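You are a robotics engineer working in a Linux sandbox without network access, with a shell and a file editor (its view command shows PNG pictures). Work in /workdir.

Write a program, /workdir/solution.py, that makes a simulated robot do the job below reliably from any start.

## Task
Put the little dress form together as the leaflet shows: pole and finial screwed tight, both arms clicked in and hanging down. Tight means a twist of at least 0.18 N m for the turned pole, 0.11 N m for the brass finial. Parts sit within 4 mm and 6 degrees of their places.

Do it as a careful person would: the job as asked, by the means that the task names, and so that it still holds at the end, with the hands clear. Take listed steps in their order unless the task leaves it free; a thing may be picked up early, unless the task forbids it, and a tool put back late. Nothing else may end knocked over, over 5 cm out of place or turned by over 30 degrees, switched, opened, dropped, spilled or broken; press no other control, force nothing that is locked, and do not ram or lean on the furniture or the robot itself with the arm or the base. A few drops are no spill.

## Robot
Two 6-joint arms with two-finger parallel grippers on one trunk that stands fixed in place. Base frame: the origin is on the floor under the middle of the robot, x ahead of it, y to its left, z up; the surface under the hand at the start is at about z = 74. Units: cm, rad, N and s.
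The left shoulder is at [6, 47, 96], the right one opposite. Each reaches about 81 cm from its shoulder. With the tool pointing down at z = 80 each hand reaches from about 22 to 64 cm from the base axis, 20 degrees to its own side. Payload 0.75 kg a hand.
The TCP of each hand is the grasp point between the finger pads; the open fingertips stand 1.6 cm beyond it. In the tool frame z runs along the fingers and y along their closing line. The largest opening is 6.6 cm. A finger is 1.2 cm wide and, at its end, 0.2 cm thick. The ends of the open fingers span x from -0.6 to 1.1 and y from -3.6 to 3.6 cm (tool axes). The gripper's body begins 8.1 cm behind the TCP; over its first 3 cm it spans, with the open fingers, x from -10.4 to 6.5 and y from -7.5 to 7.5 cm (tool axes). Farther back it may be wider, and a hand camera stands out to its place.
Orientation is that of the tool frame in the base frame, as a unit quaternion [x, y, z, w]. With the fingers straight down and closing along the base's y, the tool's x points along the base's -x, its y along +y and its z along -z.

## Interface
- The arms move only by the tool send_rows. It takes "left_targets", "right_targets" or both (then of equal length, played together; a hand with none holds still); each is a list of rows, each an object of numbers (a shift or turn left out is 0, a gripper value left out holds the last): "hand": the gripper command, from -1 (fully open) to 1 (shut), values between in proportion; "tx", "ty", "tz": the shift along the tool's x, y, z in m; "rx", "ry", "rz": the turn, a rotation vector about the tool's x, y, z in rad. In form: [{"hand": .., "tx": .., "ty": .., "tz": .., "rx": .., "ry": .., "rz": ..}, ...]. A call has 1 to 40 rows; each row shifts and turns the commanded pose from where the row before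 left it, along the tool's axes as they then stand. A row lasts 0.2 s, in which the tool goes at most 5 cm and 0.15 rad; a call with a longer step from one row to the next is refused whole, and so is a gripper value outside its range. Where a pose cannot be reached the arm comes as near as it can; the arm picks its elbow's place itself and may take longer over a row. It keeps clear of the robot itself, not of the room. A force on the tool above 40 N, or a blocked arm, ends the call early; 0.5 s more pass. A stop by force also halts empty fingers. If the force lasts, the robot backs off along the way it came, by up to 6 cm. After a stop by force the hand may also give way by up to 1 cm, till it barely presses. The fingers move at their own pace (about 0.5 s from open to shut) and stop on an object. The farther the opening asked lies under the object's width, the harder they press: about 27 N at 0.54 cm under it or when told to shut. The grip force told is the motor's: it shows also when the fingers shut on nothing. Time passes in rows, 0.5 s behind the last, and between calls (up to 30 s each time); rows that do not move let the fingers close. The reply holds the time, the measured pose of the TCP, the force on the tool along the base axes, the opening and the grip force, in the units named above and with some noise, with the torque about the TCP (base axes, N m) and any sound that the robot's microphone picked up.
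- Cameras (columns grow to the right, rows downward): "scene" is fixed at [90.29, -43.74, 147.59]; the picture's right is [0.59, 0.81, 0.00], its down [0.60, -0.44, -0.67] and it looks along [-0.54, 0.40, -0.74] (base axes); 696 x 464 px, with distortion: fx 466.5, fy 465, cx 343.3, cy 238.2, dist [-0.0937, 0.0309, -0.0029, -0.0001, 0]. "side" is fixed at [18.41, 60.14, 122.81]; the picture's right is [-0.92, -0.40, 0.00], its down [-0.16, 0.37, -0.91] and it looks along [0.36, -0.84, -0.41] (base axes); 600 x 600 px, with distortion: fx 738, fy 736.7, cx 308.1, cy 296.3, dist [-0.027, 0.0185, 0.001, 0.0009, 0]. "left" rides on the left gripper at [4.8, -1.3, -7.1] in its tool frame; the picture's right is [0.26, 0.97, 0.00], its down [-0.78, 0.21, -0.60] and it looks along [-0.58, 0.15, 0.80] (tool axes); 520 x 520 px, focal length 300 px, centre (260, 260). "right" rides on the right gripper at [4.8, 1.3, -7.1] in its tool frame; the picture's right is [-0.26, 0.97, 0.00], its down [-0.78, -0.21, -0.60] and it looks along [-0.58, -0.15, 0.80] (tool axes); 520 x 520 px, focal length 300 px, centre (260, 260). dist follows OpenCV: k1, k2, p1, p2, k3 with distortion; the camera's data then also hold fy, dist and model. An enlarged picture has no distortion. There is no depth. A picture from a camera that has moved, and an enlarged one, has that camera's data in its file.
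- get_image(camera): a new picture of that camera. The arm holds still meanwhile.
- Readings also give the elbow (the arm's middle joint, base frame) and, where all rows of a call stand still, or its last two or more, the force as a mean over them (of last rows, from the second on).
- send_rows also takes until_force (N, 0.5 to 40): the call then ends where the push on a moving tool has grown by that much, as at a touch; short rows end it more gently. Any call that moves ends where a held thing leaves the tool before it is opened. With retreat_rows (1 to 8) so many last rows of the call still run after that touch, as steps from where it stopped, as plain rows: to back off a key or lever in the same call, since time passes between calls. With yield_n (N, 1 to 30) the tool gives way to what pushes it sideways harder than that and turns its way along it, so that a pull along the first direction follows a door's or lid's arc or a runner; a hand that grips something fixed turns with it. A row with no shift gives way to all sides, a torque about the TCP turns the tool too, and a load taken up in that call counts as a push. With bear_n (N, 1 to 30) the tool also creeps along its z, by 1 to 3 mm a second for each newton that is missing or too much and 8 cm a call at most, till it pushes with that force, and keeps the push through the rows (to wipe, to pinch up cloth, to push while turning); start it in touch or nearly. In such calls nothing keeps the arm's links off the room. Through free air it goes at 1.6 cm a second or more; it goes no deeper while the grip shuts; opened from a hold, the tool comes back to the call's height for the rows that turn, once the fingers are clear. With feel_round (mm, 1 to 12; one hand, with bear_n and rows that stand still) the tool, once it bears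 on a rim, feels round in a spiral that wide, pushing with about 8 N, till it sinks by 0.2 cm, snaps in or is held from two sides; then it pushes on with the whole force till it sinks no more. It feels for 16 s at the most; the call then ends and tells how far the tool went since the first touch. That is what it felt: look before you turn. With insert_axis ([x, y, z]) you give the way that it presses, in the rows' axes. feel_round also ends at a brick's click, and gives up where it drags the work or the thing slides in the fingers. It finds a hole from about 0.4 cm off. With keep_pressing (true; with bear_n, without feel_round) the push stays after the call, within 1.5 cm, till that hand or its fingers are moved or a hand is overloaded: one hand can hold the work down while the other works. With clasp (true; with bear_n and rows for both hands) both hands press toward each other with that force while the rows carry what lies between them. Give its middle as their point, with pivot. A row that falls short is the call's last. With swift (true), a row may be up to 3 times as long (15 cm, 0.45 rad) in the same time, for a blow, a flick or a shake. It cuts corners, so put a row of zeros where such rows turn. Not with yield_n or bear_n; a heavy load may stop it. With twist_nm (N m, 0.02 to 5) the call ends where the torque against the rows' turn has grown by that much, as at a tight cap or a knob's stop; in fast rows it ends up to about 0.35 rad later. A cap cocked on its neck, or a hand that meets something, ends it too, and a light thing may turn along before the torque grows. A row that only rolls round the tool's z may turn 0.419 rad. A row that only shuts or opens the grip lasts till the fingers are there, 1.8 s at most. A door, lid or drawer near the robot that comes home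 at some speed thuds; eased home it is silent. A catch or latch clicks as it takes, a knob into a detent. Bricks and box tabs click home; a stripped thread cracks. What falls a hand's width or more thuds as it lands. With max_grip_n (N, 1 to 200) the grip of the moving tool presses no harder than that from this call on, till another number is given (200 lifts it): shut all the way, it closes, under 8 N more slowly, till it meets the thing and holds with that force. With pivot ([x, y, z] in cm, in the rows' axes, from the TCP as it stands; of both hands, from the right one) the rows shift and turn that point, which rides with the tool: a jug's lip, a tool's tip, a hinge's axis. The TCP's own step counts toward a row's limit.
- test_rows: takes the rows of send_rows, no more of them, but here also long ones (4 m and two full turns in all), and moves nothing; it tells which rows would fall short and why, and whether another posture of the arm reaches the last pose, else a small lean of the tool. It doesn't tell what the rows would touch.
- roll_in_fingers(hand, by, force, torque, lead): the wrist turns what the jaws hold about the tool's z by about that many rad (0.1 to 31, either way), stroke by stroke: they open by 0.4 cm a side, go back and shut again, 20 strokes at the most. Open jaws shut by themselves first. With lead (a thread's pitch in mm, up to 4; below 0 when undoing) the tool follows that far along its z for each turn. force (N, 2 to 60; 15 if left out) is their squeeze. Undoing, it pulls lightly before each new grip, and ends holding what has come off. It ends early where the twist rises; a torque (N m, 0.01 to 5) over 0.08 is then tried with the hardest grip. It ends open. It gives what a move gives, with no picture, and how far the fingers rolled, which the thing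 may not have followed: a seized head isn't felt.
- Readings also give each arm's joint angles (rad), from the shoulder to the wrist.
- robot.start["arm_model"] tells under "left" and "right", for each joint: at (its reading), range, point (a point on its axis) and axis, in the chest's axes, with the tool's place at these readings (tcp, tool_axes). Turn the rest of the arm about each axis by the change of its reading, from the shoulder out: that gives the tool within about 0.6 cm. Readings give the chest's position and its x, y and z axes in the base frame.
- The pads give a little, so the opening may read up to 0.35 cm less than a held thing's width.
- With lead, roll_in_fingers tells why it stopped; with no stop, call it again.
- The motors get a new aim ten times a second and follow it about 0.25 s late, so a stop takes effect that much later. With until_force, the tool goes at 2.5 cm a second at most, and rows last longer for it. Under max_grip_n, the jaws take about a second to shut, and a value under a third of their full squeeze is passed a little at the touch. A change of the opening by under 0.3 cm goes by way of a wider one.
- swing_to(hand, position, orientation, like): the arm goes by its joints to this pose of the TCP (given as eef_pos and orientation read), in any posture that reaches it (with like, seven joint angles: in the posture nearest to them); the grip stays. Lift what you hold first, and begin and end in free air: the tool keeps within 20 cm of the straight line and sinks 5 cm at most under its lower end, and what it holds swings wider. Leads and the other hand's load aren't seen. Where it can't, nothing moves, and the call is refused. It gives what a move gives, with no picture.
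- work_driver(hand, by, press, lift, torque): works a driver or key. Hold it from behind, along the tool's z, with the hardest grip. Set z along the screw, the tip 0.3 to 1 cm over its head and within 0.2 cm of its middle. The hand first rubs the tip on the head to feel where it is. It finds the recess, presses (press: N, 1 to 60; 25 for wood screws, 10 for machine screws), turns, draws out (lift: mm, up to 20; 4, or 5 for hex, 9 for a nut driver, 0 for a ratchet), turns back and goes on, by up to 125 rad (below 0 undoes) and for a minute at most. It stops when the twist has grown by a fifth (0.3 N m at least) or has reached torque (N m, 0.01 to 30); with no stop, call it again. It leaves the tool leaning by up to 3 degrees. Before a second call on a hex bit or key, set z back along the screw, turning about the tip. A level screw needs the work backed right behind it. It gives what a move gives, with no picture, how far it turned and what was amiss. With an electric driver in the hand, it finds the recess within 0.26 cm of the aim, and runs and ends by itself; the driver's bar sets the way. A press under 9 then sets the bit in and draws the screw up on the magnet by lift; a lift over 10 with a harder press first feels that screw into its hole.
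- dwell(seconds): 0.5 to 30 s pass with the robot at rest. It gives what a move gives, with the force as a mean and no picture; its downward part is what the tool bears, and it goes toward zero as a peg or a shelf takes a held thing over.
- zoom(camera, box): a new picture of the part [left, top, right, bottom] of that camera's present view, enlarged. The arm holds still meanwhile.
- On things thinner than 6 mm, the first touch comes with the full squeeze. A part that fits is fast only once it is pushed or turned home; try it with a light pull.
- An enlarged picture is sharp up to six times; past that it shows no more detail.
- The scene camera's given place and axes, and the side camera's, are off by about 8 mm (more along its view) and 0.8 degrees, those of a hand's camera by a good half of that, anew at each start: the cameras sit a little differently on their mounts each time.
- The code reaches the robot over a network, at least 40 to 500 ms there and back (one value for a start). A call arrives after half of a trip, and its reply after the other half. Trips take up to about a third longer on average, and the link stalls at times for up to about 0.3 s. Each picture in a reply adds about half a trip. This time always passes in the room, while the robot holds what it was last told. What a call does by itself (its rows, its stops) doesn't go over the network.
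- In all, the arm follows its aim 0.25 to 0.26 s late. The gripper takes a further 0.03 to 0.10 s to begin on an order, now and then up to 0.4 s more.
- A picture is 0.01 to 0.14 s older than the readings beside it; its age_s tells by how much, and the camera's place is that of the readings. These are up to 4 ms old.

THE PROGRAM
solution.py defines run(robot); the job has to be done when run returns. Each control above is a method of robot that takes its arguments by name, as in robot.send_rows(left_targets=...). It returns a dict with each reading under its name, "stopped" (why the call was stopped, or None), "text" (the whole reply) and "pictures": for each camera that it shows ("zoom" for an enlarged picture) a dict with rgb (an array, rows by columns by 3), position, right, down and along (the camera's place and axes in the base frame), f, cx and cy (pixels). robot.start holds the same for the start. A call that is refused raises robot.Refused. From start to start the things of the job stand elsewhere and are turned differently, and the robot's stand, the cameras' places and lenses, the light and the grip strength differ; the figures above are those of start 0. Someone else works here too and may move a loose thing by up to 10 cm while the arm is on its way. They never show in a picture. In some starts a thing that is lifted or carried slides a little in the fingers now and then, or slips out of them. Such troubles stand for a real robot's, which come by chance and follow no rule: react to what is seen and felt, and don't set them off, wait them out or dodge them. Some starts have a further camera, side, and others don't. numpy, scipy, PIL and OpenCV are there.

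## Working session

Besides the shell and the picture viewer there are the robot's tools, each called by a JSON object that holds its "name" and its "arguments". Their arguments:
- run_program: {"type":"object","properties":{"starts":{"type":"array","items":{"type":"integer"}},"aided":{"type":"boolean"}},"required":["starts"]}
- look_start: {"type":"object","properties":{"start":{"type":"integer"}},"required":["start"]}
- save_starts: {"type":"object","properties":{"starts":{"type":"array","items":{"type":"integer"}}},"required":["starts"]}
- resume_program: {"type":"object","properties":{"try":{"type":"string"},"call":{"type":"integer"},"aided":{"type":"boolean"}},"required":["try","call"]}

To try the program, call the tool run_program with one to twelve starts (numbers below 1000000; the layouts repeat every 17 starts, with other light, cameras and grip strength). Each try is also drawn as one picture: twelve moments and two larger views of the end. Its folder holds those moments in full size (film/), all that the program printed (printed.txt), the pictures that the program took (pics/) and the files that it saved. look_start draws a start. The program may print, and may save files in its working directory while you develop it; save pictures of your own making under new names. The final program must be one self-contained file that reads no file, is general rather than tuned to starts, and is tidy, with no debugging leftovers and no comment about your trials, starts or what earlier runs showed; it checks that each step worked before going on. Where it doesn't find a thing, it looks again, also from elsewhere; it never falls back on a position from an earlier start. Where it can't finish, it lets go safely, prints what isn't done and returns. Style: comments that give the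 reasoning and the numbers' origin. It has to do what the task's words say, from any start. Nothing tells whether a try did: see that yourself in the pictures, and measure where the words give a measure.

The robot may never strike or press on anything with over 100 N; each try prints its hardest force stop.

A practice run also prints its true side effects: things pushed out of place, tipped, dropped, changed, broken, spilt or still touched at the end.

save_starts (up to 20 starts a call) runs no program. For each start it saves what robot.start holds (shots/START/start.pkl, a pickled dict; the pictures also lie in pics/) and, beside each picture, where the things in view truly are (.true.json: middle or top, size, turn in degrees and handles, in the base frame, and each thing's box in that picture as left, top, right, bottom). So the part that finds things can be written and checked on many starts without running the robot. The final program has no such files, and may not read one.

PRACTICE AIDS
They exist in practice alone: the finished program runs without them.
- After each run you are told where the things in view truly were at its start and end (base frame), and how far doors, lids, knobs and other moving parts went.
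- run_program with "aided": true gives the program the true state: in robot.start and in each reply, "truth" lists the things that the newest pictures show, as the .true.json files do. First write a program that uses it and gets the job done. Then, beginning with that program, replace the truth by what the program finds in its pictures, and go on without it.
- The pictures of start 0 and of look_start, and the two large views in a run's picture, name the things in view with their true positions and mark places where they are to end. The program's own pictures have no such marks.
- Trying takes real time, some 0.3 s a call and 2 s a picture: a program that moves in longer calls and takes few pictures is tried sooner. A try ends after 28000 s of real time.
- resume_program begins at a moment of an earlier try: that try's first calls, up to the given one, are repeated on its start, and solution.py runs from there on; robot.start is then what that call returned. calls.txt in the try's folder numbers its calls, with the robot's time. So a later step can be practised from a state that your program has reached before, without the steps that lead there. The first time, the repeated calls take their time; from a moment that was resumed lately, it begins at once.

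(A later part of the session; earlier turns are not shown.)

```bash
cd /workdir && ls start0/pics shots shots/0 shots/0/pics && cat shots/0/pics/*scene.true.json | head -80 && tail -70 runs/024_start0/log.txt | cut -c1-220
```

```text
shots:
0
1
10
11
12
13
14
15
16
2
3
4
5
6
7
8
9

shots/0:
pics
start.pkl

shots/0/pics:
000_left.json
000_left.png
000_left.true.json
000_right.json
000_right.png
000_right.true.json
000_scene.json
000_scene.png
000_scene.true.json
000_side.json
000_side.png
000_side.true.json

start0/pics:
000_left.json
000_left.png
000_right.json
000_right.png
000_scene.json
000_scene.png
000_side.json
000_side.png
{"time_s": 0.0, "things": [{"name": "iron foot", "centre": [42.3, -12.1, 76.0], "size": [11.0, 11.0, 4.0], "yaw": -92.0, "tilt": 0, "foot_top_z": [74.0, 78.0], "box": [297, 256, 352, 301]}, {"name": "pin dish", "centre": [54.9, 4.4, 74.7], "size": [5.6, 5.6, 1.4], "yaw": 68.0, "tilt": 0, "foot_top_z": [74.0, 75.4], "box": [415, 264, 443, 291]}, {"name": "brass collar", "centre": [56.3, -4.2, 74.7], "size": [3.0, 3.0, 1.4], "yaw": 36.0, "tilt": 0, "foot_top_z": [74.0, 75.4], "box": [393, 295, 408, 312]}, {"name": "linen torso", "centre": [33.9, -28.5, 84.9], "size": [9.2, 6.9, 21.9], "yaw": 128.0, "tilt": 0, "foot_top_z": [74.0, 95.9], "box": [199, 208, 249, 308]}, {"name": "neck cap", "centre": [31.9, -2.2, 74.5], "size": [3.1, 3.1, 1.0], "yaw": -25.0, "tilt": 0, "foot_top_z": [74.0, 75.0], "box": [327, 220, 342, 232]}, {"name": "padded arm", "centre": [51.2, -27.0, 74.9], "size": [2.0, 15.5, 3.6], "yaw": -5.0, "tilt": 90, "foot_top_z": [73.7, 76.1], "box": [257, 317, 310, 383]}, {"name": "padded arm", "centre": [49.1, -21.1, 74.9], "size": [2.0, 15.5, 3.6], "yaw": -180.0, "tilt": 90, "foot_top_z": [73.7, 76.1], "box": [287, 291, 333, 353]},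 {"name": "turned pole", "centre": [47.8, -0.9, 80.3], "size": [2.8, 2.8, 12.6], "yaw": -90.0, "tilt": 0, "foot_top_z": [74.0, 86.6], "box": [379, 226, 394, 275]}, {"name": "brass finial", "centre": [30.3, -9.9, 75.8], "size": [2.5, 2.5, 3.6], "yaw": -157.0, "tilt": 0, "foot_top_z": [74.0, 77.6], "box": [295, 226, 306, 241]}, {"name": "full bobbin", "centre": [50.5, 14.7, 74.6], "size": [2.0, 2.0, 1.2], "yaw": -90.0, "tilt": 0, "foot_top_z": [74.0, 75.2], "box": [444, 237, 455, 248]}, {"name": "full bobbin", "centre": [50.5, 20.0, 74.6], "size": [2.0, 2.0, 1.2], "yaw": -90.0, "tilt": 0, "foot_top_z": [74.0, 75.2], "box": [462, 227, 472, 237]}, {"name": "cotton reel", "centre": [56.5, 14.7, 76.2], "size": [2.6, 2.6, 4.4], "yaw": -90.0, "tilt": 0, "foot_top_z": [74.0, 78.4], "box": [463, 242, 481, 266]}, {"name": "satin ribbon reel", "centre": [52.0, -59.2, 77.1], "size": [5.4, 5.4, 2.2], "yaw": 155.0, "tilt": 90, "foot_top_z": [74.4, 79.8], "box": [84, 431, 117, 474]}, {"name": "cotton reel", "centre": [56.5, 20.0, 76.2], "size": [2.6, 2.6, 4.4], "yaw": -90.0, "tilt": 0, "foot_top_z": [74.0, 78.4], "box": [481, 232, 498, 255]}, {"name": "full bobbin", "centre": [50.5, 25.3, 74.6], "size": [2.0, 2.0, 1.2], "yaw": -90.0, "tilt": 0, "foot_top_z": [74.0, 75.2], "box": [478, 217, 489, 227]}]}288  r feed 38.30 12.39 106.07 F 1 1 0.9
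289  r feed 38.28 12.36 105.78 F 0 1 0.1
290  r feed 38.28 12.41 105.24 F 0 1 0.9
291  r feed 38.27 12.40 104.92 F 0 2 0.5
292  r feed 38.22 12.37 104.54 F 1 1 0.2
293  r feed 38.26 12.41 104.05 F 0 1 0.4
294  r feed 38.24 12.38 103.89 F 1 1 1.7
295  r feed 38.12 12.44 103.89 F 0 1 1.8
296  r feed 38.13 12.48 103.88 F 0 -0 3.8
297  r feed 38.09 12.47 103.89 F 1 0 5.9
298 v298_left f372 torso 0.79/69/0.9 d[ 0.09 -0.55 -0.04]
298 REL linen torso [0.72 0.01 7.98] tilt 1.5 err [-0.27  0.28  0.1 ] t1 y120.0 [-0.04  0.11 -0.03] t0 y84.0
299  r relax1 38.09 12.46 103.88 F -2 -1 -2.8
300  r grip1 38.10 12.46 103.89 F -0 -0 -2.5 gap 3.78 0.0
301  r follow8 38.27 7.41 105.10 F 4 3 -0.4
302 v302_left f370 torso 0.81/1/1.0
302 REL linen torso [0.   0.   7.95] tilt 0.2 err [-0.13  0.01  0.17] t0 y120.0 [-0.04  0.11 -0.03] t0 y84.0
303 CHECKPOINT torso 303
303 MOUNT neck cap cpu 1.0833236309999998 1.0715515318745807 left pitch 8.0 [-1.078  0.852  1.274 -0.027  0.841  0.098] [-0.816  0.263  1.223  0.018  1.481 -0.11 ]
304  r follow40 32.93 -38.93 111.22 F 1 -0 1.2 q [ 0.27 -0.48  1.91  0.03  1.35 -0.03]
305  l follow31 31.43 -1.58 80.85 F 0 0 0.1 q [-1.08  0.74  1.31 -0.02  0.92  0.1 ]
306 v306_left f1486 cap 0.89/4/1.0 d[-0.03  0.14  0.07]
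307  l follow5 31.55 -1.22 80.59 F 2 -2 -1.0
308  l grip1 31.49 -1.23 80.60 F -1 0 -1.2 gap 5.29 0.2
309  l follow7 31.84 -1.64 77.89 F 1 -1 0.5
310 v310_left f1258 cap 0.89/2/1.0
311  l follow7 31.99 -2.08 75.95 F -0 -1 0.1
312  l follow5 31.85 -1.97 75.85 F 1 -2 1.0
313  l follow5 31.92 -1.89 75.83 F 0 -1 -0.9
314  l grip1 31.88 -1.91 75.83 F 1 -0 0.5 gap 2.98 26.9
315  l follow8 31.77 -1.80 78.42 F 1 -3 -1.9
316 v316_left f963 cap 0.92/0/0.8
317  l follow35 38.28 13.44 110.29 F 0 -0 -1.5 q [-0.81  0.28  1.06  0.    1.63 -0.11]
318 v318_left f500 torso 0.81/3/0.9 d[ 0.04  0.06 -0.19], cap 0.96/1/0.8
319  r follow33 31.38 5.73 108.96 F -1 -1 -0.5 q [ 1.2   0.28  1.37 -0.48  0.72  0.67]
320  l follow5 38.30 13.16 109.91 F 2 -2 1.7
321  l feed 38.09 13.16 109.38 F 6 -6 2.6
322 v322_right f1290 torso 0.73/1/0.2 d[ 0.09  0.05 -0.04], cap 0.89/6/0.6 d[-0.03 -0.12  0.02]
322 REL neck cap [-0.09  0.19 23.05] tilt 0.1 err [-0.15  0.02  0.03] t1 y1.0 [-0.08  0.09  0.13] t0 y120.0
323  l feed 38.15 13.23 109.14 F 5 -6 3.0
324  l feed 38.21 13.24 109.05 F 4 -5 3.4
325  l feed 38.30 13.31 108.64 F 4 -5 3.1
326  l feed 38.31 13.29 108.29 F 4 -5 3.5
327  l feed 38.31 13.30 108.04 F 4 -5 3.1
328 v328_right f1357 torso 0.70/5/0.2, cap 0.91/5/0.6 d[-0.09 -0.08  0.04]
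328 REL neck cap [-0.06  0.04 21.73] tilt 0.3 err [-0.16 -0.03  0.1 ] t1 y1.0 [-0.02  0.13  0.12] t0 y120.0
329  l feed 38.24 13.35 107.58 F 2 -3 1.1
330 v330_right f1369 torso 0.74/4/0.1, cap 0.92/4/0.6
330 REL neck cap [-0.    0.12 21.25] tilt 0.0 err [-0.12 -0.08  0.02] t1 y1.0 [0.   0.07 0.12] t0 y120.0
331  l feed 38.21 13.35 107.17 F 5 -6 2.0
332 v332_right f1381 torso 0.73/6/0.1, cap 0.88/2/0.6
332 REL neck cap [-0.    0.16 20.85] tilt 0.2 err [-0.14 -0.06  0.12] t1 y0.0 [0.02 0.09 0.01] t0 y121.0
333  l relax1 38.24 13.42 107.16 F -1 -2 -0.3
334  l grip1 38.21 13.39 107.16 F 1 -2 0.1 gap 4.19 0.0
335  l follow8 37.60 14.22 112.17 F -1 1 -1.1
336 v336_right f1279 torso 0.49/7/0.2, cap 0.45/8/1.0 d[ 0.04 -0.1  -0.14]
336 REL neck cap [-0.    0.   20.85] tilt 0.1 err [0.1  0.12 0.92] t0 y2.0 [0.02 0.19 0.11] t0 y121.0
337 CHECKPOINT cap 337
337 Traceback (most recent call last):
  File "solution.py", line 1594, in run
    try: main(robot)
         ~~~~^^^^^^^
  File "solution.py", line 1628, in main
    mount(job,job.finial);checkpoint(job,'finial')
    ~~~~~^^^^^^^^^^^^^^^^
  File "solution.py", line 1615, in mount
    log('MOUNT',p.name,'cpu',time.process_time()-t0,m.cost,m.hand.side,'pitch',m.grasp.cost/1.5/DEG,m.taking[0],m.leaving[0])
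                                                    ^^^^^^
AttributeError: 'NoneType' object has no attribute 'cost'
```

View /workdir/start0/pics/000_scene.png

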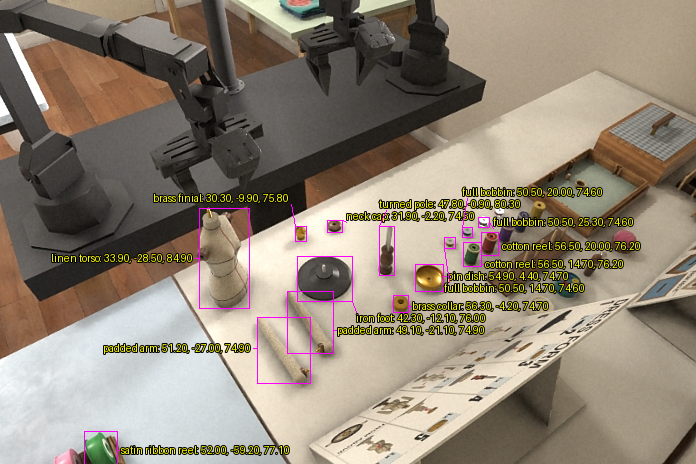

